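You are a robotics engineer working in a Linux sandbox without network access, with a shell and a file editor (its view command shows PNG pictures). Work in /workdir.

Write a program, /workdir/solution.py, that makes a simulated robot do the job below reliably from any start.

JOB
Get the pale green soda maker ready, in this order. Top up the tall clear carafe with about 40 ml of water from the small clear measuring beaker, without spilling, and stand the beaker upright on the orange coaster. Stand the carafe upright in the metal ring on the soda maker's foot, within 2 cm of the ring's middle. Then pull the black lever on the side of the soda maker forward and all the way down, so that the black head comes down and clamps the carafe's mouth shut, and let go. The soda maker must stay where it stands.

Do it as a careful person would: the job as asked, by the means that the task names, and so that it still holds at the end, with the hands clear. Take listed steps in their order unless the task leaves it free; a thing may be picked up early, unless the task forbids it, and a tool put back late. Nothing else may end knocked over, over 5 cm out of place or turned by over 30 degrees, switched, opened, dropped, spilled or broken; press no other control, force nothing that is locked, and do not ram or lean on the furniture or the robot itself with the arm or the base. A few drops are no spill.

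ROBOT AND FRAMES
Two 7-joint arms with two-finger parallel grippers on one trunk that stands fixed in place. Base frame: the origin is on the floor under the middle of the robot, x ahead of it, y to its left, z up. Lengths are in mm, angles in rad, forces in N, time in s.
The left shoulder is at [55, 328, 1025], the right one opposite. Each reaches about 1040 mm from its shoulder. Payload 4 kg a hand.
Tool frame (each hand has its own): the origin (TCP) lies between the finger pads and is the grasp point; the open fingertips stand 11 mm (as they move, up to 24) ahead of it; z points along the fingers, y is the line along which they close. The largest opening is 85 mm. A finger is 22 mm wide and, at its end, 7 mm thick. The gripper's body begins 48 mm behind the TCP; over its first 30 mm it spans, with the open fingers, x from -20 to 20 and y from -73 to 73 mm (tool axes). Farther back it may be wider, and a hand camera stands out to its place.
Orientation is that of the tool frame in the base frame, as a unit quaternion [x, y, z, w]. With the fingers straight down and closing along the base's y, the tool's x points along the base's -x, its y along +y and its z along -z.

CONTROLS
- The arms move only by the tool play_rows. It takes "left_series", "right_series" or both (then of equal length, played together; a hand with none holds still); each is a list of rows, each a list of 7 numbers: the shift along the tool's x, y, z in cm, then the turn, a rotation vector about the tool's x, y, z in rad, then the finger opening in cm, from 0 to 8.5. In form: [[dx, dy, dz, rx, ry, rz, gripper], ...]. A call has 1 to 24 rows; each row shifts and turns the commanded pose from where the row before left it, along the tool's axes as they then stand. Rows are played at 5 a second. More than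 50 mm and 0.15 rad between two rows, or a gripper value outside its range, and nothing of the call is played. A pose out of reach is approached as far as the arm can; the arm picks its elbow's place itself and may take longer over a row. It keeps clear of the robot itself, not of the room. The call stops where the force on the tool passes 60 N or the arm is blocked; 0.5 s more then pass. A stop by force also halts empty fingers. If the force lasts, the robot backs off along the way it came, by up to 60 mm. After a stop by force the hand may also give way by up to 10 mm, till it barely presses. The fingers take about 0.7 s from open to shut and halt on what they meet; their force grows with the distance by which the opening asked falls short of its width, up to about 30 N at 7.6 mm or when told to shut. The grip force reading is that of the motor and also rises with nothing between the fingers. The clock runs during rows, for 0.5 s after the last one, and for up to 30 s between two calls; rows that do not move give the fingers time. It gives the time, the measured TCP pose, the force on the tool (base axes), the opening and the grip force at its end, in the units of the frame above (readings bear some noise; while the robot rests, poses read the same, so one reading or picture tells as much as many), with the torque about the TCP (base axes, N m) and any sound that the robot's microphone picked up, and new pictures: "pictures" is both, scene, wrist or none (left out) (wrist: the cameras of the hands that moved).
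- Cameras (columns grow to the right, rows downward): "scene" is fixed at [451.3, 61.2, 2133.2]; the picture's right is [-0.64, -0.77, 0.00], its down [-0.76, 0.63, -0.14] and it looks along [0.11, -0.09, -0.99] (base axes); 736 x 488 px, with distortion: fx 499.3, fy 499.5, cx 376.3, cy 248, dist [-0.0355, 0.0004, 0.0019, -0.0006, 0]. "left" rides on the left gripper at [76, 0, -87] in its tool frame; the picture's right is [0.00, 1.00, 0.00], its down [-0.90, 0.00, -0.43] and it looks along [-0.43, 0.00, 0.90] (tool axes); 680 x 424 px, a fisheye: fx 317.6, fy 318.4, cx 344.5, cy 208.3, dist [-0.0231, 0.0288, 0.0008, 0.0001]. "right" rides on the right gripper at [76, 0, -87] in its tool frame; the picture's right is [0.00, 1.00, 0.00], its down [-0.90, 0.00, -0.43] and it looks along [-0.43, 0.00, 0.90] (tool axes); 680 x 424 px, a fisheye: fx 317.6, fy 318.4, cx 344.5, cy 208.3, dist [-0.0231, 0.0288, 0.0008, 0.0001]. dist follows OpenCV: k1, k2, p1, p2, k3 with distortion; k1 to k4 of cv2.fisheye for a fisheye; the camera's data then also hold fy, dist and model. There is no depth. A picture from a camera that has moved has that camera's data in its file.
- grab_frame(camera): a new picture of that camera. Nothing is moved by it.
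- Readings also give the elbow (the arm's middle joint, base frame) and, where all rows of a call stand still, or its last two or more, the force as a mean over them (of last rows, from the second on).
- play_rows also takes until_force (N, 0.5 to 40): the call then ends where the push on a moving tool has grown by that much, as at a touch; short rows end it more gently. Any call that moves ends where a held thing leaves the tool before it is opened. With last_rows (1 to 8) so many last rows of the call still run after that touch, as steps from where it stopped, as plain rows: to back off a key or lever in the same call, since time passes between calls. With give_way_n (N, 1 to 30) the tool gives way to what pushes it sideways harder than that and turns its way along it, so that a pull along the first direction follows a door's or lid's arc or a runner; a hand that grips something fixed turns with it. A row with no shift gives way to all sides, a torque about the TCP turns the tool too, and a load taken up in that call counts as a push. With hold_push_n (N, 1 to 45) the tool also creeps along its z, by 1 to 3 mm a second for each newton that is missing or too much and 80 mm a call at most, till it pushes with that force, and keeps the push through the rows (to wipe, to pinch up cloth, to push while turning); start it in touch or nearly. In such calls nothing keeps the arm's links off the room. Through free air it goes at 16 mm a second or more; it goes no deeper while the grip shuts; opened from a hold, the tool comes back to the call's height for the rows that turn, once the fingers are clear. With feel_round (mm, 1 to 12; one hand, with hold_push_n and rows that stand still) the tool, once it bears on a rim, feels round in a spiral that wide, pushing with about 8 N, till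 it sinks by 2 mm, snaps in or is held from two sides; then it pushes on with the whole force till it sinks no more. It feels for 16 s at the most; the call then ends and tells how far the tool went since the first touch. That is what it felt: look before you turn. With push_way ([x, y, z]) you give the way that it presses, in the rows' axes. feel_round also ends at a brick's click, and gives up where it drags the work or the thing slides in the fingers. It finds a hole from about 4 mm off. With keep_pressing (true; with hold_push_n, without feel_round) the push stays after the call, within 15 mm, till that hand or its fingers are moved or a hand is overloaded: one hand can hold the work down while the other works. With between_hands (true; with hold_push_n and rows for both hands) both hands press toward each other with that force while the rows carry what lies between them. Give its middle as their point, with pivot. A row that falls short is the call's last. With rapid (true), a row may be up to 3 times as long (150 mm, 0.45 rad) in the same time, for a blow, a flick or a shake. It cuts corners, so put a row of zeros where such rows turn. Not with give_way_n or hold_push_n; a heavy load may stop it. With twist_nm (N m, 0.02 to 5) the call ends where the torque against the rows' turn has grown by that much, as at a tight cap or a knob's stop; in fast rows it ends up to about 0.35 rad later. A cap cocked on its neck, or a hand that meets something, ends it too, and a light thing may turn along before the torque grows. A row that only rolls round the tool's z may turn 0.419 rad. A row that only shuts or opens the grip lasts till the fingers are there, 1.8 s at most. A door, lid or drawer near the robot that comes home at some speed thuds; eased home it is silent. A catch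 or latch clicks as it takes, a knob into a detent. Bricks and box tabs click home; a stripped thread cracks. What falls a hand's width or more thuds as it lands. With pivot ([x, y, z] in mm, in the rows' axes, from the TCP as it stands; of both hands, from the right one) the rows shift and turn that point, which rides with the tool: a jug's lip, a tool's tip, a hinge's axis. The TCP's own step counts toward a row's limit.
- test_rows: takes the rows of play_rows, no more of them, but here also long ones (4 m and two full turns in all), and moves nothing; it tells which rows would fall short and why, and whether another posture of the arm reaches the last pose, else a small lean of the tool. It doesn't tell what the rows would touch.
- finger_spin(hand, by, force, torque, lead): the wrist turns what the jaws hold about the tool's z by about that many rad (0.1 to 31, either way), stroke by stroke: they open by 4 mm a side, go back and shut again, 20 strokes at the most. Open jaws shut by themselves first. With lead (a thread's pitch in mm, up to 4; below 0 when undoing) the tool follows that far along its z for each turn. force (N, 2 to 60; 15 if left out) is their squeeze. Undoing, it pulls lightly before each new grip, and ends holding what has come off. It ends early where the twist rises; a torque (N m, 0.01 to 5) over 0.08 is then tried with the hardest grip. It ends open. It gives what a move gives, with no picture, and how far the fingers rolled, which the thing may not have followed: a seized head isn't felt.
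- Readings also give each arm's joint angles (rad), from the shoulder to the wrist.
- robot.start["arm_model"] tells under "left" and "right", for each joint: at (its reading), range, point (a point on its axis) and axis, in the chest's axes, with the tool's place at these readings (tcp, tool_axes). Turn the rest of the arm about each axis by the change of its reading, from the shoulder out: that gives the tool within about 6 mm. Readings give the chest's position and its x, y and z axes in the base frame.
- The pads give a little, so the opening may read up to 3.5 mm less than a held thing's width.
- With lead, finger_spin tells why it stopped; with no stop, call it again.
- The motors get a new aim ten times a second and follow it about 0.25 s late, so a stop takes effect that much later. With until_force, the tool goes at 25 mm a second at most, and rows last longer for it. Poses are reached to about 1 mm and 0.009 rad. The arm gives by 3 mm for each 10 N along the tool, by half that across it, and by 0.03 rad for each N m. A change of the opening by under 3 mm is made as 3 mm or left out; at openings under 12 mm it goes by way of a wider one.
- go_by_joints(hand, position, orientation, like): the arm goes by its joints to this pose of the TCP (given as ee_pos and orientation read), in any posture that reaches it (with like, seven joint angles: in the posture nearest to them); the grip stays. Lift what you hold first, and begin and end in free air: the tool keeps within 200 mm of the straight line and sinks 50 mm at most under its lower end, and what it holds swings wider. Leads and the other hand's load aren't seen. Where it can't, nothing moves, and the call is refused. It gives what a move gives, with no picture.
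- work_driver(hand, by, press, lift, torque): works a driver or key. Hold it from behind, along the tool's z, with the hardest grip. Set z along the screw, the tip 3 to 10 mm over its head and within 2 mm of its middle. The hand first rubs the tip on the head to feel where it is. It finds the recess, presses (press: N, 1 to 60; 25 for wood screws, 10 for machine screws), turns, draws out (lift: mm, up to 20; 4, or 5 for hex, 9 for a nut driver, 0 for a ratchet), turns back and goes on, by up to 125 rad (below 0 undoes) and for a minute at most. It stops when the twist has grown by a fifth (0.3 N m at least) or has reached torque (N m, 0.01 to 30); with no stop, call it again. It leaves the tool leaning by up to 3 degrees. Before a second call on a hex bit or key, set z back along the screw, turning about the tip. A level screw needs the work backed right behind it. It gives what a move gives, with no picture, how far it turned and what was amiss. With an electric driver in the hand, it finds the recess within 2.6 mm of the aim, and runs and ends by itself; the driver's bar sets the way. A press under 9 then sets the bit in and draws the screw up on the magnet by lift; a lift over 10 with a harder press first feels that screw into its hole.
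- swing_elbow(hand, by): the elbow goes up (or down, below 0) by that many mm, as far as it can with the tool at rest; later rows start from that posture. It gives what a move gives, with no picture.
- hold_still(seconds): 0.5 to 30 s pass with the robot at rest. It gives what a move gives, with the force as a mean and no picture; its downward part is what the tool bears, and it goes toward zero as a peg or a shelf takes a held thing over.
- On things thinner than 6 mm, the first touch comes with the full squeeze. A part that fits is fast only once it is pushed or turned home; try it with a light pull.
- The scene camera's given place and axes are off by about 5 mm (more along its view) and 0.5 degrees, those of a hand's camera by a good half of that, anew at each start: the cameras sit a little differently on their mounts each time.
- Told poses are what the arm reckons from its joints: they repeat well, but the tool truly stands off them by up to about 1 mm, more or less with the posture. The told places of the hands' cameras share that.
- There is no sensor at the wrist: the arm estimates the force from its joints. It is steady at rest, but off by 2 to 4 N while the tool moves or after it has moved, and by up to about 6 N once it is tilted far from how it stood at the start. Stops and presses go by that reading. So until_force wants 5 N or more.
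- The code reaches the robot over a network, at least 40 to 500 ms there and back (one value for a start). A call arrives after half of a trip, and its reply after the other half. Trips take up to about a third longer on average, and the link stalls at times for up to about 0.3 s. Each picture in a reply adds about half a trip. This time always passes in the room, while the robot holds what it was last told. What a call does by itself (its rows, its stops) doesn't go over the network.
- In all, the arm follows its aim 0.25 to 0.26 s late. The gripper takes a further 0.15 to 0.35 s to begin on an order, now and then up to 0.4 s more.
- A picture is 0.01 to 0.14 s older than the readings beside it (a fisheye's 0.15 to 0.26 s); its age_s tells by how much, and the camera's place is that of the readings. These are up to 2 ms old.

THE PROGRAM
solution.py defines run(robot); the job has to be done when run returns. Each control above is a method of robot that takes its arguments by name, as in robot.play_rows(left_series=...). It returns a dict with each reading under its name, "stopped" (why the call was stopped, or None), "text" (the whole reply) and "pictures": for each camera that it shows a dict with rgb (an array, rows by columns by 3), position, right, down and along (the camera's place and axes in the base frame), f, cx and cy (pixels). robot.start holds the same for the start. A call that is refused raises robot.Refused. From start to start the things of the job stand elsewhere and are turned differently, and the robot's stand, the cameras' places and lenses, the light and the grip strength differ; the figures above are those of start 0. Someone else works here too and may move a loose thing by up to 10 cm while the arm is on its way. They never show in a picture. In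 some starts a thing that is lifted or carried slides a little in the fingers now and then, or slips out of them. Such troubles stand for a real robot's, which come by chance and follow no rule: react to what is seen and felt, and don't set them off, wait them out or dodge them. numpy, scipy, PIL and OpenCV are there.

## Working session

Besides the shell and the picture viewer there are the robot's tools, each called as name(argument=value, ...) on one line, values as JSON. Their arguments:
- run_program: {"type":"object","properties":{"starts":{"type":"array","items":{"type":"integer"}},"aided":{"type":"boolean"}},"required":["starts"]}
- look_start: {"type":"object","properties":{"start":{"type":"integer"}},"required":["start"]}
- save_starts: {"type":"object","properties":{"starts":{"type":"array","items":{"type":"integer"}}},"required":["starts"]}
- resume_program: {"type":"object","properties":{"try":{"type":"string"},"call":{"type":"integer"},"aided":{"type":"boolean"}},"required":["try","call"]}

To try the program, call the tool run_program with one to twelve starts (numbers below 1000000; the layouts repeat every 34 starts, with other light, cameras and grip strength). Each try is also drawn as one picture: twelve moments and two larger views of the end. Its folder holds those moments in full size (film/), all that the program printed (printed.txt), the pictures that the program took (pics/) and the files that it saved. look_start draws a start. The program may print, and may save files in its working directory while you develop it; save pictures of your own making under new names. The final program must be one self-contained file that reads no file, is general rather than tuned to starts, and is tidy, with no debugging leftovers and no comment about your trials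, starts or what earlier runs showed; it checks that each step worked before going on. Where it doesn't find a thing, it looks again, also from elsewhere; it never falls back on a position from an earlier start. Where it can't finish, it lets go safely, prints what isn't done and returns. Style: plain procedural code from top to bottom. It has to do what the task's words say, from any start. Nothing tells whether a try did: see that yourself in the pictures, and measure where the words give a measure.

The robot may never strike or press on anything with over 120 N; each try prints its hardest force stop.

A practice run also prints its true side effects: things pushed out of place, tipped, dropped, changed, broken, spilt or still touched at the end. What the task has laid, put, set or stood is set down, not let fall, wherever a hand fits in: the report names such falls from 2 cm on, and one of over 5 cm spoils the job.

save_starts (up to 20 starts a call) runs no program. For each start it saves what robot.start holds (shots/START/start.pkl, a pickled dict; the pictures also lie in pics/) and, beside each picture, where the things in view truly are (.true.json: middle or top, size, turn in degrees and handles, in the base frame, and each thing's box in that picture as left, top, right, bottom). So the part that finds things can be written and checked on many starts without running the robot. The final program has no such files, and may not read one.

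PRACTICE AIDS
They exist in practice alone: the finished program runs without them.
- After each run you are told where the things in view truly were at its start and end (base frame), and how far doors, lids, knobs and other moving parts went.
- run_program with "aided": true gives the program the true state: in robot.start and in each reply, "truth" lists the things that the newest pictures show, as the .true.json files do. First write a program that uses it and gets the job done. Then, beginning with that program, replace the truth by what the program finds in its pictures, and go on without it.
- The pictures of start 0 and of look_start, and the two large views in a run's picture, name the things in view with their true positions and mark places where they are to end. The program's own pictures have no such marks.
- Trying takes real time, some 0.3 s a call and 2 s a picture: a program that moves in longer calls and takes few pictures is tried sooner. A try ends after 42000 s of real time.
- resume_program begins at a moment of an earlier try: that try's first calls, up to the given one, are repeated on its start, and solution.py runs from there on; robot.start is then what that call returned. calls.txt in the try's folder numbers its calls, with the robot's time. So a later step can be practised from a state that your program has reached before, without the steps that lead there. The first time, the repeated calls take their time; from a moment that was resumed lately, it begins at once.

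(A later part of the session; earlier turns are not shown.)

```bash
cd /workdir && cat src/base.py src/dev.py sv.py mont.py tab.py rect.py && python tab.py
```

```text
import numpy as np, cv2, pickle, time
from scipy.spatial.transform import Rotation as Rot

UP = np.array([0.0, 0.0, 1.0])
def rot(v): return Rot.from_rotvec(v).as_matrix()
def heading(az): return np.array([np.cos(az), np.sin(az), 0.0])
def aim(az, pitch, roll=0.0):
    z = heading(az) * np.cos(pitch) - UP * np.sin(pitch)
    x = heading(az) * np.sin(pitch) + UP * np.cos(pitch)
    return np.column_stack([x, np.cross(z, x), z]) @ rot([0, 0, roll])

def project(cam, P):
    d = np.asarray(P, float) - cam['position']
    x, y, z = d @ cam['right'], d @ cam['down'], d @ cam['along']
    k = cam['dist']
    if cam['model'] == 'fisheye':
        r = np.hypot(x, y) + 1e-9
        t = np.arctan2(r, z); t2 = t * t
        s = t * (1 + t2 * (k[0] + t2 * (k[1] + t2 * (k[2] + t2 * k[3])))) / r
        u, v = x * s, y * s
    else:
        x, y = x / z, y / z; r2 = x * x + y * y
        s = 1 + r2 * (k[0] + r2 * (k[1] + r2 * k[4]))
        u = x * s + 2 * k[2] * x * y + k[3] * (r2 + 2 * x * x)
        v = y * s + k[2] * (r2 + 2 * y * y) + 2 * k[3] * x * y
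    return np.stack([cam['cx'] + cam['f'] * u, cam['cy'] + cam['fy'] * v], -1)

def rays(cam, px):
    px = np.asarray(px, float)
    u, v = (px[..., 0] - cam['cx']) / cam['f'], (px[..., 1] - cam['cy']) / cam['fy']
    k = cam['dist']
    if cam['model'] == 'fisheye':
        r = np.hypot(u, v) + 1e-9; t = r.copy()
        for _ in range(8):
            t2 = t * t
            t = r / (1 + t2 * (k[0] + t2 * (k[1] + t2 * (k[2] + t2 * k[3]))))
        x, y, z = u / r * np.sin(t), v / r * np.sin(t), np.cos(t)
    else:
        x, y = u.copy(), v.copy()
        for _ in range(8):
            r2 = x * x + y * y; s = 1 + r2 * (k[0] + r2 * (k[1] + r2 * k[4]))
            x, y = (u - 2 * k[2] * x * y - k[3] * (r2 + 2 * x * x)) / s, (v - k[2] * (r2 + 2 * y * y) - 2 * k[3] * x * y) / s
        z = np.ones_like(x)
    d = x[..., None] * cam['right'] + y[..., None] * cam['down'] + z[..., None] * cam['along']
    return d / np.linalg.norm(d, axis=-1, keepdims=True)
S = {}
LOG = []
OUT = open('log.txt', 'w', buffering=1)
CALLS = []
def pose(hand):
    return np.array(S['r'][hand + '_ee_pos']), Rot.from_quat(S['r'][hand + '_orientation']).as_matrix()
def note(r):
    S['r'] = {**S.get('r', {}), **r}
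    CALLS.append({k: v for k, v in r.items() if k not in ('pictures', 'arm_model')}); pickle.dump(CALLS, open('calls.pkl', 'wb'))
    if r['stopped']: print('STOP', r['stopped']); print('STOP', r['stopped'], file=OUT)
    for line in r['text'].split('\n'):
        if ':' not in line: print('  >>', line, file=OUT)
    return r
def rows_to(p0, R0, p1, R1, grip, step=35.0, turn=0.12):
    w = Rot.from_matrix(R0.T @ R1).as_rotvec()
    n = max(1, int(np.ceil(max(np.linalg.norm(p1 - p0) / step, np.linalg.norm(w) / turn))))
    return [[*((R0 @ rot(w * i / n)).T @ (p1 - p0) / n / 10), *(w / n), grip / 10] for i in range(n)]
def move(hand, p, R, grip=85, step=35.0, turn=0.12, **kw):
    p0, R0 = pose(hand)
    rows = [[float(x) for x in r] for r in rows_to(p0, R0, np.array(p, float), R, grip, step, turn)]
    for i in range(0, len(rows), 24):
        r = note(S['robot'].play_rows(**{hand + '_series': rows[i:i + 24]}, **kw))
        if r['stopped']: break
    p1, R1 = pose(hand)
    print(hand[0], 't%.1f' % r['time'], p1, 'e', np.round(p1 - p, 1), round(float(np.linalg.norm(Rot.from_matrix(R.T @ R1).as_rotvec())), 3), np.round(r[hand + '_joint angles'], 1), 'F', r[hand + '_ft_force'], r[hand + '_finger_gap'], file=OUT)
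    return r
def snap(cam, tag=''):
    r = S['robot'].grab_frame(camera=cam)
    pic = dict(r['pictures'][cam]); pic['tag'] = tag; pic['cam'] = cam; pic['truth'] = r.get('truth')
    pic['state'] = {k: v for k, v in S['r'].items() if k not in ('pictures', 'arm_model', 'truth')}
    LOG.append(pic)
    pickle.dump(pic, open('snap_%03d.pkl' % (len(LOG) - 1), 'wb'))
    return pic
def true(name):
    t = S['robot'].start['truth']
    t = t['things'] if isinstance(t, dict) else t
    return [x for x in t if x['name'] == name][0]
def cam_pose(eye, target):
    d = np.array(target, float) - eye
    R = aim(np.arctan2(d[1], d[0]), np.arctan2(-d[2], np.hypot(d[0], d[1])) - 0.444)
    return np.array(eye) - R @ [76, 0, -87], R
import sys,pickle,glob,cv2,numpy as np
from mont import mont
def load(run,i): return pickle.load(open(glob.glob(f'/workdir/runs/{run:03d}_*')[0]+'/snap_%03d.pkl'%i,'rb'))
def bgr(p,g=1.0): 
    im=np.ascontiguousarray(p['rgb'][...,::-1])
    return im if g==1 else (255*(im/255.)**g).astype(np.uint8)
if __name__=='__main__':
    run=int(sys.argv[1]); cols=int(sys.argv[2]); ims=[]
    for i in sys.argv[3:]:
        p=load(run,int(i)); im=bgr(p); cv2.putText(im,f"{i} {p['cam']} {p['tag']}",(5,15),0,0.5,(0,255,255),1); ims.append(im)
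    mont(ims,cols,'v/a.png')
import sys,cv2,numpy as np
def mont(ims,cols,out,scale=1.0):
    ims=[cv2.imread(i) if isinstance(i,str) else i for i in ims]
    h=max(i.shape[0] for i in ims); w=max(i.shape[1] for i in ims)
    rows=(len(ims)+cols-1)//cols
    M=np.zeros((rows*h,cols*w,3),np.uint8)
    for k,i in enumerate(ims):
        if i.ndim==2: i=cv2.cvtColor(i,cv2.COLOR_GRAY2BGR)
        M[k//cols*h:k//cols*h+i.shape[0],k%cols*w:k%cols*w+i.shape[1]]=i
    if scale!=1: M=cv2.resize(M,None,fx=scale,fy=scale,interpolation=cv2.INTER_AREA if scale<1 else cv2.INTER_CUBIC)
    cv2.imwrite(out,M)
if __name__=='__main__':
    mont(sys.argv[4:],int(sys.argv[2]),sys.argv[1],float(sys.argv[3]))
import json,pickle,glob,numpy as np
for s in range(40):
    try: st=pickle.load(open(f'shots/{s}/start.pkl','rb'))
    except: continue
    T={}
    for c in ('scene','left','right'):
        for t in json.load(open(f'shots/{s}/pics/000_{c}.true.json'))['things']: T.setdefault(t['name'],t)
    def g(n,k): return T.get(n,{}).get(k)
    print(s,'B',g('small measuring beaker','centre'),g('small measuring beaker','yaw'),g('small measuring beaker','size'),'C',g('soda carafe','centre'),g('soda carafe','size'),'K',g('cork coaster','centre'),'S',g('soda maker stand','top'),g('soda maker stand','yaw'),'L',g('soda maker clamp lever','pivot'),g('soda maker clamp lever','axis'),g('soda maker clamp lever','handles'))
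    print('    cam',st['pictures']['scene']['position'],st['pictures']['scene']['along'],st['left_ee_pos'],st['right_ee_pos'],st['chest position'],[ (n,t.get('centre')) for n,t in T.items() if n in('white milk pitcher','yellow pasta dish','blender jug')], len(T))
import sys; sys.path.insert(0,'/workdir/src')
from base import *
from sv import *
def rect(p,o,ex,ey,xr,yr,s=5,g=0.7,tick=10):
    xs=np.arange(xr[0],xr[1],1/s); ys=np.arange(yr[1],yr[0],-1/s)
    P=np.array(o,float)+xs[None,:,None]*np.array(ex)+ys[:,None,None]*np.array(ey)
    uv=project(p,P).astype(np.float32)
    im=cv2.remap(bgr(p,g),uv[...,0],uv[...,1],cv2.INTER_CUBIC)
    for x in range(int(np.ceil(xr[0]/tick))*tick,int(xr[1]),tick):
        cv2.putText(im,str(x),(int((x-xr[0])*s)-8,im.shape[0]-4),0,0.35,(0,255,255),1)
        for y in range(int(np.ceil(yr[0]/tick))*tick,int(yr[1]),tick):
            cv2.circle(im,(int((x-xr[0])*s),int((yr[1]-y)*s)),1,(0,255,255),-1)
    for y in range(int(np.ceil(yr[0]/tick))*tick,int(yr[1]),tick):
        cv2.putText(im,str(y),(0,int((yr[1]-y)*s)+4),0,0.35,(0,255,255),1)
    return im
def facing(p,o,xr,yr,**k):
    d=np.array(o,float)-p['position']; az=np.arctan2(d[1],d[0])
    return rect(p,o,heading(az-np.pi/2),UP,xr,yr,**k)
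0 B [492.0, 169.0, 945.0] -48.0 [91.0, 52.0, 70.0] C [469.0, 42.0, 1007.0] [78.0, 78.0, 194.0] K [816.0, 136.0, 913.0] S [705.0, -60.0, 926.0] -90.0 L [720.0, -110.0, 1232.0] [0.0, -1.0, 0.0] [[720.0, -116.0, 1300.0]]
    cam [ 451.3   61.2 2133.2] [ 0.1072 -0.0889 -0.9903] [372.7, 335.2, 1129.3] [373.6, -335.1, 1129.3] [-0.0, -0.1, 1024.7] [('yellow pasta dish', [565.0, 320.0, 936.0]), ('white milk pitcher', [520.0, -150.0, 972.0]), ('blender jug', [760.0, -395.0, 1163.0])] 14
1 B [590.0, 170.0, 945.0] 180.0 [91.0, 52.0, 70.0] C [576.0, 25.0, 1007.0] [78.0, 78.0, 194.0] K [809.0, 102.0, 913.0] S [755.0, -60.0, 926.0] -90.0 L [770.0, -110.0, 1232.0] [0.0, -1.0, 0.0] [[770.0, -116.0, 1300.0]]
    cam [ 356.1 -471.1 1916. ] [ 0.2837  0.5884 -0.7571] [373.4, 335.6, 1129.3] [373.8, -335.3, 1129.6] [0.1, -0.1, 1024.8] [('white milk pitcher', [570.0, -150.0, 972.0]), ('yellow pasta dish', [615.0, 320.0, 936.0]), ('blender jug', [810.0, -395.0, 1163.0])] 14
2 B [540.0, 163.0, 945.0] -13.0 [91.0, 52.0, 70.0] C [568.0, 42.0, 1007.0] [78.0, 78.0, 194.0] K [778.0, 126.0, 913.0] S [755.0, -60.0, 926.0] -90.0 L [770.0, -110.0, 1232.0] [0.0, -1.0, 0.0] [[770.0, -116.0, 1300.0]]
    cam [ 298.7  654.5 1731.7] [ 0.2731 -0.7548 -0.5964] [373.3, 335.6, 1129.5] [373.9, -335.8, 1129.6] [-0.0, -0.1, 1024.8] [('white milk pitcher', [570.0, -150.0, 972.0]), ('yellow pasta dish', [615.0, 320.0, 936.0]), ('blender jug', [810.0, -395.0, 1163.0])] 14
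3 B [646.0, 57.0, 945.0] -148.0 [91.0, 52.0, 70.0] C [563.0, -71.0, 1007.0] [78.0, 78.0, 194.0] K [823.0, 49.0, 913.0] S [755.0, -110.0, 926.0] -90.0 L [770.0, -160.0, 1232.0] [0.0, -1.0, 0.0] [[770.0, -166.0, 1300.0]]
    cam [ 105.8 -398.8 1830.3] [ 0.5713  0.4997 -0.6511] [373.9, 335.7, 1129.5] [373.3, -335.3, 1129.5] [0.1, -0.0, 1024.9] [('white milk pitcher', [570.0, -200.0, 972.0]), ('yellow pasta dish', [615.0, 270.0, 936.0])] 14
4 B [640.0, 170.0, 945.0] 180.0 [91.0, 52.0, 70.0] C [571.0, 57.0, 1007.0] [78.0, 78.0, 194.0] K [881.0, 130.0, 913.0] S [805.0, -60.0, 926.0] -90.0 L [820.0, -110.0, 1232.0] [0.0, -1.0, 0.0] [[820.0, -116.0, 1300.0]]
    cam [ 333.5 -581.3 1842.7] [ 0.3152  0.6992 -0.6417] [373.2, 336.1, 1129.3] [373.8, -335.2, 1129.2] [0.0, 0.0, 1024.9] [('white milk pitcher', [620.0, -150.0, 972.0]), ('yellow pasta dish', [665.0, 320.0, 936.0])] 12
5 B [461.0, 149.0, 945.0] 69.0 [91.0, 52.0, 70.0] C [465.0, 32.0, 1007.0] [78.0, 78.0, 194.0] K [766.0, 99.0, 913.0] S [705.0, -60.0, 926.0] -90.0 L [720.0, -110.0, 1232.0] [0.0, -1.0, 0.0] [[720.0, -116.0, 1300.0]]
    cam [ 238.1 -489.2 1917.2] [ 0.3209  0.6063 -0.7276] [373.2, 335.8, 1129.1] [373.9, -335.4, 1129.5] [0.0, -0.1, 1024.9] [('yellow pasta dish', [565.0, 320.0, 936.0]), ('white milk pitcher', [520.0, -150.0, 972.0]), ('blender jug', [760.0, -395.0, 1163.0])] 14
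6 B [580.0, 79.0, 945.0] -60.0 [91.0, 52.0, 70.0] C [468.0, 15.0, 1007.0] [78.0, 78.0, 194.0] K [794.0, 81.0, 913.0] S [705.0, -110.0, 926.0] -90.0 L [720.0, -160.0, 1232.0] [0.0, -1.0, 0.0] [[720.0, -166.0, 1300.0]]
    cam [ 488.9  211.2 2100.1] [-0.0033 -0.3144 -0.9493] [374.1, 335.0, 1129.5] [374.2, -335.8, 1129.4] [0.0, -0.1, 1024.8] [('white milk pitcher', [520.0, -200.0, 972.0]), ('yellow pasta dish', [565.0, 270.0, 936.0]), ('blender jug', [760.0, -445.0, 1163.0])] 14
7 B [592.0, 231.0, 945.0] 14.0 [91.0, 52.0, 70.0] C [555.0, 118.0, 1007.0] [78.0, 78.0, 194.0] K [830.0, 149.0, 913.0] S [755.0, -10.0, 926.0] -90.0 L [770.0, -60.0, 1232.0] [0.0, -1.0, 0.0] [[770.0, -66.0, 1300.0]]
    cam [ 250.9 -486.9 1884.2] [ 0.3727  0.6393 -0.6726] [374.0, 335.3, 1129.7] [374.2, -334.7, 1129.6] [-0.0, -0.0, 1024.6] [('yellow pasta dish', [615.0, 370.0, 936.0]), ('white milk pitcher', [570.0, -100.0, 972.0]), ('blender jug', [810.0, -345.0, 1163.0])] 13
8 B [612.0, 217.0, 945.0] -170.0 [91.0, 52.0, 70.0] C [624.0, 51.0, 1007.0] [78.0, 78.0, 194.0] K [830.0, 161.0, 913.0] S [805.0, -10.0, 926.0] -90.0 L [820.0, -60.0, 1232.0] [0.0, -1.0, 0.0] [[820.0, -66.0, 1300.0]]
    cam [ 248.2 -530.6 1819.8] [ 0.4314  0.6797 -0.5932] [373.1, 335.7, 1129.1] [373.5, -335.5, 1129.1] [-0.0, 0.1, 1024.7] [('yellow pasta dish', [665.0, 370.0, 936.0]), ('white milk pitcher', [620.0, -100.0, 972.0])] 12
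9 B [516.0, 177.0, 945.0] -3.0 [91.0, 52.0, 70.0] C [583.0, -9.0, 1007.0] [78.0, 78.0, 194.0] K [859.0, 135.0, 913.0] S [755.0, -60.0, 926.0] -90.0 L [770.0, -110.0, 1232.0] [0.0, -1.0, 0.0] [[770.0, -116.0, 1300.0]]
    cam [ 175.6 -398.4 1923.7] [ 0.4678  0.5072 -0.7238] [373.9, 335.6, 1129.1] [373.8, -335.0, 1129.2] [-0.0, 0.1, 1024.8] [('white milk pitcher', [570.0, -150.0, 972.0]), ('yellow pasta dish', [615.0, 320.0, 936.0]), ('blender jug', [810.0, -395.0, 1163.0])] 14
10 B [641.0, 226.0, 945.0] 174.0 [91.0, 52.0, 70.0] C [542.0, 55.0, 1007.0] [78.0, 78.0, 194.0] K [837.0, 125.0, 913.0] S [755.0, -10.0, 926.0] -90.0 L [770.0, -60.0, 1232.0] [0.0, -1.0, 0.0] [[770.0, -66.0, 1300.0]]
    cam [ 232.9 -526.  1844.6] [ 0.388   0.6772 -0.6252] [373.7, 335.5, 1129.5] [373.9, -336.0, 1129.6] [-0.0, 0.2, 1025.0] [('yellow pasta dish', [615.0, 370.0, 936.0]), ('white milk pitcher', [570.0, -100.0, 972.0]), ('blender jug', [810.0, -345.0, 1163.0])] 14
11 B [590.0, 220.0, 945.0] 180.0 [91.0, 52.0, 70.0] C [565.0, 115.0, 1007.0] [78.0, 78.0, 194.0] K [857.0, 120.0, 913.0] S [755.0, -10.0, 926.0] -90.0 L [770.0, -60.0, 1232.0] [0.0, -1.0, 0.0] [[770.0, -66.0, 1300.0]]
    cam [ 217.5  639.4 1698.6] [ 0.4102 -0.7388 -0.5347] [373.2, 335.6, 1129.6] [373.8, -335.3, 1129.3] [0.0, -0.1, 1024.9] [('yellow pasta dish', [615.0, 370.0, 936.0]), ('white milk pitcher', [570.0, -100.0, 972.0]), ('blender jug', [810.0, -345.0, 1163.0])] 13
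12 B [585.0, -33.0, 945.0] 174.0 [91.0, 52.0, 70.0] C [533.0, 88.0, 1007.0] [78.0, 78.0, 194.0] K [758.0, 91.0, 913.0] S [755.0, -60.0, 926.0] -90.0 L [770.0, -110.0, 1232.0] [0.0, -1.0, 0.0] [[770.0, -116.0, 1300.0]]
    cam [ 255.5  502.2 1866.7] [ 0.3275 -0.6663 -0.67  ] [373.4, 335.5, 1129.3] [374.4, -336.0, 1129.5] [-0.1, 0.0, 1025.0] [('white milk pitcher', [570.0, -150.0, 972.0]), ('yellow pasta dish', [615.0, 320.0, 936.0]), ('blender jug', [810.0, -395.0, 1163.0])] 14
13 B [571.0, 220.0, 945.0] -56.0 [91.0, 52.0, 70.0] C [529.0, 100.0, 1007.0] [78.0, 78.0, 194.0] K [780.0, 178.0, 913.0] S [755.0, -10.0, 926.0] -90.0 L [770.0, -60.0, 1232.0] [0.0, -1.0, 0.0] [[770.0, -66.0, 1300.0]]
    cam [ 322.7  489.2 1928.8] [ 0.2336 -0.5784 -0.7816] [373.3, 335.7, 1129.3] [373.6, -335.1, 1129.1] [-0.0, 0.1, 1024.9] [('yellow pasta dish', [615.0, 370.0, 936.0]), ('white milk pitcher', [570.0, -100.0, 972.0]), ('blender jug', [810.0, -345.0, 1163.0])] 14
14 B [590.0, 170.0, 945.0] 180.0 [91.0, 52.0, 70.0] C [543.0, 78.0, 1007.0] [78.0, 78.0, 194.0] K [732.0, 120.0, 913.0] S [755.0, -60.0, 926.0] -90.0 L [770.0, -110.0, 1232.0] [0.0, -1.0, 0.0] [[770.0, -116.0, 1300.0]]
    cam [ 498.8  690.3 1735.7] [ 0.0223 -0.8153 -0.5786] [373.4, 335.6, 1129.4] [373.8, -335.3, 1129.2] [0.1, -0.1, 1024.8] [('white milk pitcher', [570.0, -150.0, 972.0]), ('yellow pasta dish', [615.0, 320.0, 936.0]), ('blender jug', [810.0, -395.0, 1163.0])] 14
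15 B [512.0, 153.0, 945.0] 160.0 [91.0, 52.0, 70.0] C [512.0, -14.0, 1007.0] [78.0, 78.0, 194.0] K [816.0, 110.0, 913.0] S [705.0, -60.0, 926.0] -90.0 L [720.0, -110.0, 1232.0] [0.0, -1.0, 0.0] [[720.0, -116.0, 1300.0]]
    cam [ 274.4   89.5 2070.7] [ 0.3188 -0.1318 -0.9386] [373.7, 335.1, 1129.5] [373.9, -335.7, 1129.5] [0.1, 0.0, 1024.7] [('yellow pasta dish', [565.0, 320.0, 936.0]), ('white milk pitcher', [520.0, -150.0, 972.0]), ('blender jug', [760.0, -395.0, 1163.0])] 14
16 B [640.0, 170.0, 945.0] 180.0 [91.0, 52.0, 70.0] C [626.0, 80.0, 1007.0] [78.0, 78.0, 194.0] K [828.0, 112.0, 913.0] S None None L [820.0, -110.0, 1232.0] [0.0, -1.0, 0.0] [[820.0, -116.0, 1300.0]]
    cam [ 151.7 -504.6 1772.4] [ 0.5647  0.6279 -0.5356] [373.2, 335.5, 1129.5] [373.6, -335.5, 1129.4] [0.1, -0.1, 1024.7] [('white milk pitcher', [620.0, -150.0, 972.0]), ('yellow pasta dish', [665.0, 320.0, 936.0])] 11
17 B [590.0, 220.0, 945.0] 180.0 [91.0, 52.0, 70.0] C [537.0, 125.0, 1007.0] [78.0, 78.0, 194.0] K [758.0, 135.0, 913.0] S [755.0, -10.0, 926.0] -90.0 L [770.0, -60.0, 1232.0] [0.0, -1.0, 0.0] [[770.0, -66.0, 1300.0]]
    cam [ 402.1  696.5 1721.6] [ 0.1289 -0.8106 -0.5713] [373.4, 335.4, 1129.5] [373.7, -335.3, 1129.5] [0.0, -0.1, 1024.8] [('yellow pasta dish', [615.0, 370.0, 936.0]), ('white milk pitcher', [570.0, -100.0, 972.0]), ('blender jug', [810.0, -345.0, 1163.0])] 13
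18 B [540.0, 220.0, 945.0] 180.0 [91.0, 52.0, 70.0] C [500.0, 110.0, 1007.0] [78.0, 78.0, 194.0] K [722.0, 179.0, 913.0] S [705.0, -10.0, 926.0] -90.0 L [720.0, -60.0, 1232.0] [0.0, -1.0, 0.0] [[720.0, -66.0, 1300.0]]
    cam [ 2.0000e-01 -6.3650e+02  2.1431e+03] [ 0.4324  0.5777 -0.6923] [373.3, 335.5, 1129.4] [373.5, -335.6, 1129.7] [-0.1, 0.1, 1024.7] [('yellow pasta dish', [565.0, 370.0, 936.0]), ('white milk pitcher', [520.0, -100.0, 972.0]), ('blender jug', [760.0, -345.0, 1163.0])] 14
19 B [600.0, 224.0, 945.0] 171.0 [91.0, 52.0, 70.0] C [642.0, 45.0, 1007.0] [78.0, 78.0, 194.0] K [828.0, 185.0, 913.0] S [805.0, -10.0, 926.0] -90.0 L [820.0, -60.0, 1232.0] [0.0, -1.0, 0.0] [[820.0, -66.0, 1300.0]]
    cam [ 296.6 -576.6 1819.2] [ 0.3659  0.7168 -0.5935] [373.3, 335.9, 1129.0] [373.9, -334.9, 1129.6] [-0.0, 0.2, 1024.9] [('yellow pasta dish', [665.0, 370.0, 936.0]), ('white milk pitcher', [620.0, -100.0, 972.0])] 12
20 B [581.0, 178.0, 945.0] 164.0 [91.0, 52.0, 70.0] C [591.0, 39.0, 1007.0] [78.0, 78.0, 194.0] K [848.0, 121.0, 913.0] S [805.0, -60.0, 926.0] -90.0 L [820.0, -110.0, 1232.0] [0.0, -1.0, 0.0] [[820.0, -116.0, 1300.0]]
    cam [ 343.4 -524.3 1885.7] [ 0.3255  0.6409 -0.6952] [373.5, 335.5, 1129.4] [373.5, -335.7, 1129.0] [0.1, -0.1, 1024.8] [('white milk pitcher', [620.0, -150.0, 972.0]), ('yellow pasta dish', [665.0, 320.0, 936.0])] 12
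21 B [559.0, 95.0, 945.0] -149.0 [91.0, 52.0, 70.0] C [526.0, -41.0, 1007.0] [78.0, 78.0, 194.0] K [767.0, 87.0, 913.0] S [755.0, -110.0, 926.0] -90.0 L [770.0, -160.0, 1232.0] [0.0, -1.0, 0.0] [[770.0, -166.0, 1300.0]]
    cam [ 397.7  536.8 1893.9] [ 0.1281 -0.6916 -0.7108] [373.9, 336.0, 1129.6] [373.9, -335.1, 1129.2] [-0.0, 0.0, 1024.7] [('white milk pitcher', [570.0, -200.0, 972.0]), ('yellow pasta dish', [615.0, 270.0, 936.0])] 14
22 B [590.0, 220.0, 945.0] 180.0 [91.0, 52.0, 70.0] C [523.0, 127.0, 1007.0] [78.0, 78.0, 194.0] K [832.0, 174.0, 913.0] S [755.0, -10.0, 926.0] -90.0 L [770.0, -60.0, 1232.0] [0.0, -1.0, 0.0] [[770.0, -66.0, 1300.0]]
    cam [ 337.8 -560.5 1894.5] [ 0.2403  0.6889 -0.6838] [373.6, 335.6, 1129.4] [374.1, -335.3, 1129.4] [0.2, 0.0, 1024.9] [('yellow pasta dish', [615.0, 370.0, 936.0]), ('white milk pitcher', [570.0, -100.0, 972.0]), ('blender jug', [810.0, -345.0, 1163.0])] 13
23 B [600.0, 237.0, 945.0] -10.0 [91.0, 52.0, 70.0] C [588.0, 112.0, 1007.0] [78.0, 78.0, 194.0] K [911.0, 125.0, 913.0] S [805.0, -10.0, 926.0] -90.0 L [820.0, -60.0, 1232.0] [0.0, -1.0, 0.0] [[820.0, -66.0, 1300.0]]
    cam [ 223.3  509.7 1831.6] [ 0.4517 -0.5871 -0.6718] [373.6, 335.3, 1129.2] [374.4, -334.8, 1129.7] [0.0, 0.0, 1024.8] [('yellow pasta dish', [665.0, 370.0, 936.0]), ('white milk pitcher', [620.0, -100.0, 972.0])] 12
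24 B [537.0, 125.0, 945.0] -27.0 [91.0, 52.0, 70.0] C [533.0, 26.0, 1007.0] [78.0, 78.0, 194.0] K [856.0, 120.0, 913.0] S [705.0, -10.0, 926.0] -90.0 L [720.0, -60.0, 1232.0] [0.0, -1.0, 0.0] [[720.0, -66.0, 1300.0]]
    cam [ 185.7  435.4 1898.4] [ 0.4297 -0.5424 -0.7219] [373.2, 335.5, 1129.5] [373.6, -335.3, 1129.3] [0.0, -0.0, 1024.8] [('yellow pasta dish', [565.0, 370.0, 936.0]), ('white milk pitcher', [520.0, -100.0, 972.0]), ('blender jug', [760.0, -345.0, 1163.0])] 14
25 B [518.0, 166.0, 945.0] 79.0 [91.0, 52.0, 70.0] C [517.0, 30.0, 1007.0] [78.0, 78.0, 194.0] K [694.0, 96.0, 913.0] S [755.0, -60.0, 926.0] -90.0 L [770.0, -110.0, 1232.0] [0.0, -1.0, 0.0] [[770.0, -116.0, 1300.0]]
    cam [ 241.9 -409.3 1934.9] [ 0.3929  0.5237 -0.7559] [373.6, 335.2, 1129.4] [373.5, -335.6, 1129.8] [0.0, 0.0, 1024.8] [('white milk pitcher', [570.0, -150.0, 972.0]), ('yellow pasta dish', [615.0, 320.0, 936.0]), ('blender jug', [810.0, -395.0, 1163.0])] 14
26 B [533.0, 164.0, 945.0] 67.0 [91.0, 52.0, 70.0] C [554.0, -23.0, 1007.0] [78.0, 78.0, 194.0] K [700.0, 136.0, 913.0] S [705.0, -60.0, 926.0] -90.0 L [720.0, -110.0, 1232.0] [0.0, -1.0, 0.0] [[720.0, -116.0, 1300.0]]
    cam [ 302.6  690.8 1670.9] [ 0.2389 -0.8262 -0.5103] [373.5, 335.5, 1129.6] [373.9, -335.2, 1129.5] [-0.1, 0.1, 1024.8] [('yellow pasta dish', [565.0, 320.0, 936.0]), ('white milk pitcher', [520.0, -150.0, 972.0]), ('blender jug', [760.0, -395.0, 1163.0])] 14
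27 B [634.0, 124.0, 945.0] 155.0 [91.0, 52.0, 70.0] C [527.0, 21.0, 1007.0] [78.0, 78.0, 194.0] K [853.0, 129.0, 913.0] S [755.0, -60.0, 926.0] -90.0 L [770.0, -110.0, 1232.0] [0.0, -1.0, 0.0] [[770.0, -116.0, 1300.0]]
    cam [ 157.4 -447.5 1877.7] [ 0.4902  0.5596 -0.6683] [373.3, 335.5, 1129.6] [373.8, -335.5, 1129.6] [-0.1, -0.1, 1024.8] [('white milk pitcher', [570.0, -150.0, 972.0]), ('yellow pasta dish', [615.0, 320.0, 936.0]), ('blender jug', [810.0, -395.0, 1163.0])] 14
28 B [601.0, 114.0, 945.0] 73.0 [91.0, 52.0, 70.0] C [511.0, -20.0, 1007.0] [78.0, 78.0, 194.0] K [810.0, 33.0, 913.0] S [755.0, -110.0, 926.0] -90.0 L [770.0, -160.0, 1232.0] [0.0, -1.0, 0.0] [[770.0, -166.0, 1300.0]]
    cam [ 382.  -507.4 1930.3] [ 0.2122  0.5735 -0.7912] [373.7, 335.5, 1129.4] [374.1, -335.1, 1129.7] [-0.1, 0.1, 1024.7] [('white milk pitcher', [570.0, -200.0, 972.0]), ('yellow pasta dish', [615.0, 270.0, 936.0])] 14
29 B [652.0, 164.0, 945.0] -1.0 [91.0, 52.0, 70.0] C [597.0, 61.0, 1007.0] [78.0, 78.0, 194.0] K [838.0, 109.0, 913.0] S [805.0, -60.0, 926.0] -90.0 L [820.0, -110.0, 1232.0] [0.0, -1.0, 0.0] [[820.0, -116.0, 1300.0]]
    cam [ 353.4 -431.9 1946.4] [ 0.3285  0.5479 -0.7694] [373.4, 335.5, 1129.6] [373.7, -335.5, 1129.5] [0.1, -0.2, 1024.7] [('white milk pitcher', [620.0, -150.0, 972.0]), ('yellow pasta dish', [665.0, 320.0, 936.0])] 12
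30 B [632.0, 160.0, 945.0] 39.0 [91.0, 52.0, 70.0] C [614.0, 0.0, 1007.0] [78.0, 78.0, 194.0] K [797.0, 105.0, 913.0] S [755.0, -60.0, 926.0] -90.0 L [770.0, -110.0, 1232.0] [0.0, -1.0, 0.0] [[770.0, -116.0, 1300.0]]
    cam [ 646.8  540.4 1914.1] [-0.0886 -0.6171 -0.7819] [373.4, 335.3, 1129.4] [373.6, -334.8, 1128.8] [-0.0, -0.1, 1024.9] [('white milk pitcher', [570.0, -150.0, 972.0]), ('yellow pasta dish', [615.0, 320.0, 936.0]), ('blender jug', [810.0, -395.0, 1163.0])] 14
31 B [556.0, 207.0, 945.0] -47.0 [91.0, 52.0, 70.0] C [546.0, 80.0, 1007.0] [78.0, 78.0, 194.0] K [755.0, 146.0, 913.0] S [755.0, -10.0, 926.0] -90.0 L [770.0, -60.0, 1232.0] [0.0, -1.0, 0.0] [[770.0, -66.0, 1300.0]]
    cam [ 453.3  668.2 1769.8] [ 0.0813 -0.7652 -0.6386] [373.7, 335.6, 1129.8] [373.2, -335.3, 1129.2] [-0.0, 0.0, 1024.8] [('yellow pasta dish', [615.0, 370.0, 936.0]), ('white milk pitcher', [570.0, -100.0, 972.0]), ('blender jug', [810.0, -345.0, 1163.0])] 13
32 B [577.0, 164.0, 945.0] -148.0 [91.0, 52.0, 70.0] C [562.0, -10.0, 1007.0] [78.0, 78.0, 194.0] K [805.0, 140.0, 913.0] S [755.0, -60.0, 926.0] -90.0 L [770.0, -110.0, 1232.0] [0.0, -1.0, 0.0] [[770.0, -116.0, 1300.0]]
    cam [ 259.7 -509.1 1860.9] [ 0.3925  0.6294 -0.6706] [373.2, 335.7, 1129.5] [374.0, -335.4, 1129.3] [-0.0, 0.2, 1024.9] [('white milk pitcher', [570.0, -150.0, 972.0]), ('yellow pasta dish', [615.0, 320.0, 936.0]), ('blender jug', [810.0, -395.0, 1163.0])] 14
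33 B [640.0, 170.0, 945.0] 180.0 [91.0, 52.0, 70.0] C [618.0, 68.0, 1007.0] [78.0, 78.0, 194.0] K [781.0, 118.0, 913.0] S [805.0, -60.0, 926.0] -90.0 L [820.0, -110.0, 1232.0] [0.0, -1.0, 0.0] [[820.0, -116.0, 1300.0]]
    cam [  42.1 -587.5 2136.3] [ 0.4992  0.519  -0.6939] [373.6, 335.7, 1129.5] [373.6, -335.2, 1129.4] [-0.0, -0.2, 1024.9] [('white milk pitcher', [620.0, -150.0, 972.0]), ('yellow pasta dish', [665.0, 320.0, 936.0])] 12
34 B [492.0, 169.0, 945.0] -48.0 [91.0, 52.0, 70.0] C [469.0, 42.0, 1007.0] [78.0, 78.0, 194.0] K [816.0, 136.0, 913.0] S [705.0, -60.0, 926.0] -90.0 L [720.0, -110.0, 1232.0] [0.0, -1.0, 0.0] [[720.0, -116.0, 1300.0]]
    cam [ 187.2  443.7 1937.3] [ 0.378  -0.5656 -0.7329] [374.1, 336.2, 1129.8] [373.7, -335.5, 1129.5] [-0.2, 0.2, 1024.8] [('yellow pasta dish', [565.0, 320.0, 936.0]), ('white milk pitcher', [520.0, -150.0, 972.0]), ('blender jug', [760.0, -395.0, 1163.0])] 14
35 B [590.0, 170.0, 945.0] 180.0 [91.0, 52.0, 70.0] C [576.0, 25.0, 1007.0] [78.0, 78.0, 194.0] K [809.0, 102.0, 913.0] S [755.0, -60.0, 926.0] -90.0 L [770.0, -110.0, 1232.0] [0.0, -1.0, 0.0] [[770.0, -116.0, 1300.0]]
    cam [ 485.3  519.  1915.4] [ 0.0701 -0.6418 -0.7637] [373.5, 335.6, 1129.3] [374.0, -336.0, 1129.8] [-0.1, -0.1, 1024.9] [('white milk pitcher', [570.0, -150.0, 972.0]), ('yellow pasta dish', [615.0, 320.0, 936.0]), ('blender jug', [810.0, -395.0, 1163.0])] 14
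36 B [540.0, 163.0, 945.0] -13.0 [91.0, 52.0, 70.0] C [568.0, 42.0, 1007.0] [78.0, 78.0, 194.0] K [778.0, 126.0, 913.0] S [755.0, -60.0, 926.0] -90.0 L [770.0, -110.0, 1232.0] [0.0, -1.0, 0.0] [[770.0, -116.0, 1300.0]]
    cam [ 457.9  673.1 1767.4] [ 0.0812 -0.7738 -0.6282] [373.5, 335.6, 1129.4] [373.5, -335.3, 1129.0] [0.2, -0.1, 1024.8] [('white milk pitcher', [570.0, -150.0, 972.0]), ('yellow pasta dish', [615.0, 320.0, 936.0]), ('blender jug', [810.0, -395.0, 1163.0])] 14
37 B [646.0, 57.0, 945.0] -148.0 [91.0, 52.0, 70.0] C [563.0, -71.0, 1007.0] [78.0, 78.0, 194.0] K [823.0, 49.0, 913.0] S [755.0, -110.0, 926.0] -90.0 L [770.0, -160.0, 1232.0] [0.0, -1.0, 0.0] [[770.0, -166.0, 1300.0]]
    cam [ 435.2  567.8 1875. ] [ 0.1314 -0.731  -0.6696] [373.4, 335.3, 1129.4] [373.9, -335.2, 1129.3] [-0.0, -0.1, 1024.8] [('white milk pitcher', [570.0, -200.0, 972.0]), ('yellow pasta dish', [615.0, 270.0, 936.0])] 14
38 B [640.0, 170.0, 945.0] 180.0 [91.0, 52.0, 70.0] C [571.0, 57.0, 1007.0] [78.0, 78.0, 194.0] K [881.0, 130.0, 913.0] S [805.0, -60.0, 926.0] -90.0 L [820.0, -110.0, 1232.0] [0.0, -1.0, 0.0] [[820.0, -116.0, 1300.0]]
    cam [ 471.9 -554.  1915.9] [ 0.1537  0.6401 -0.7528] [373.4, 335.3, 1129.2] [373.5, -335.0, 1129.6] [0.1, -0.0, 1024.8] [('white milk pitcher', [620.0, -150.0, 972.0]), ('yellow pasta dish', [665.0, 320.0, 936.0])] 12
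39 B [461.0, 149.0, 945.0] 69.0 [91.0, 52.0, 70.0] C [465.0, 32.0, 1007.0] [78.0, 78.0, 194.0] K [766.0, 99.0, 913.0] S [705.0, -60.0, 926.0] -90.0 L [720.0, -110.0, 1232.0] [0.0, -1.0, 0.0] [[720.0, -116.0, 1300.0]]
    cam [ 163.1 -429.1 1922.1] [ 0.4192  0.5436 -0.7271] [373.6, 335.6, 1129.5] [374.0, -335.2, 1129.2] [0.1, -0.0, 1024.9] [('yellow pasta dish', [565.0, 320.0, 936.0]), ('white milk pitcher', [520.0, -150.0, 972.0]), ('blender jug', [760.0, -395.0, 1163.0])] 14
```

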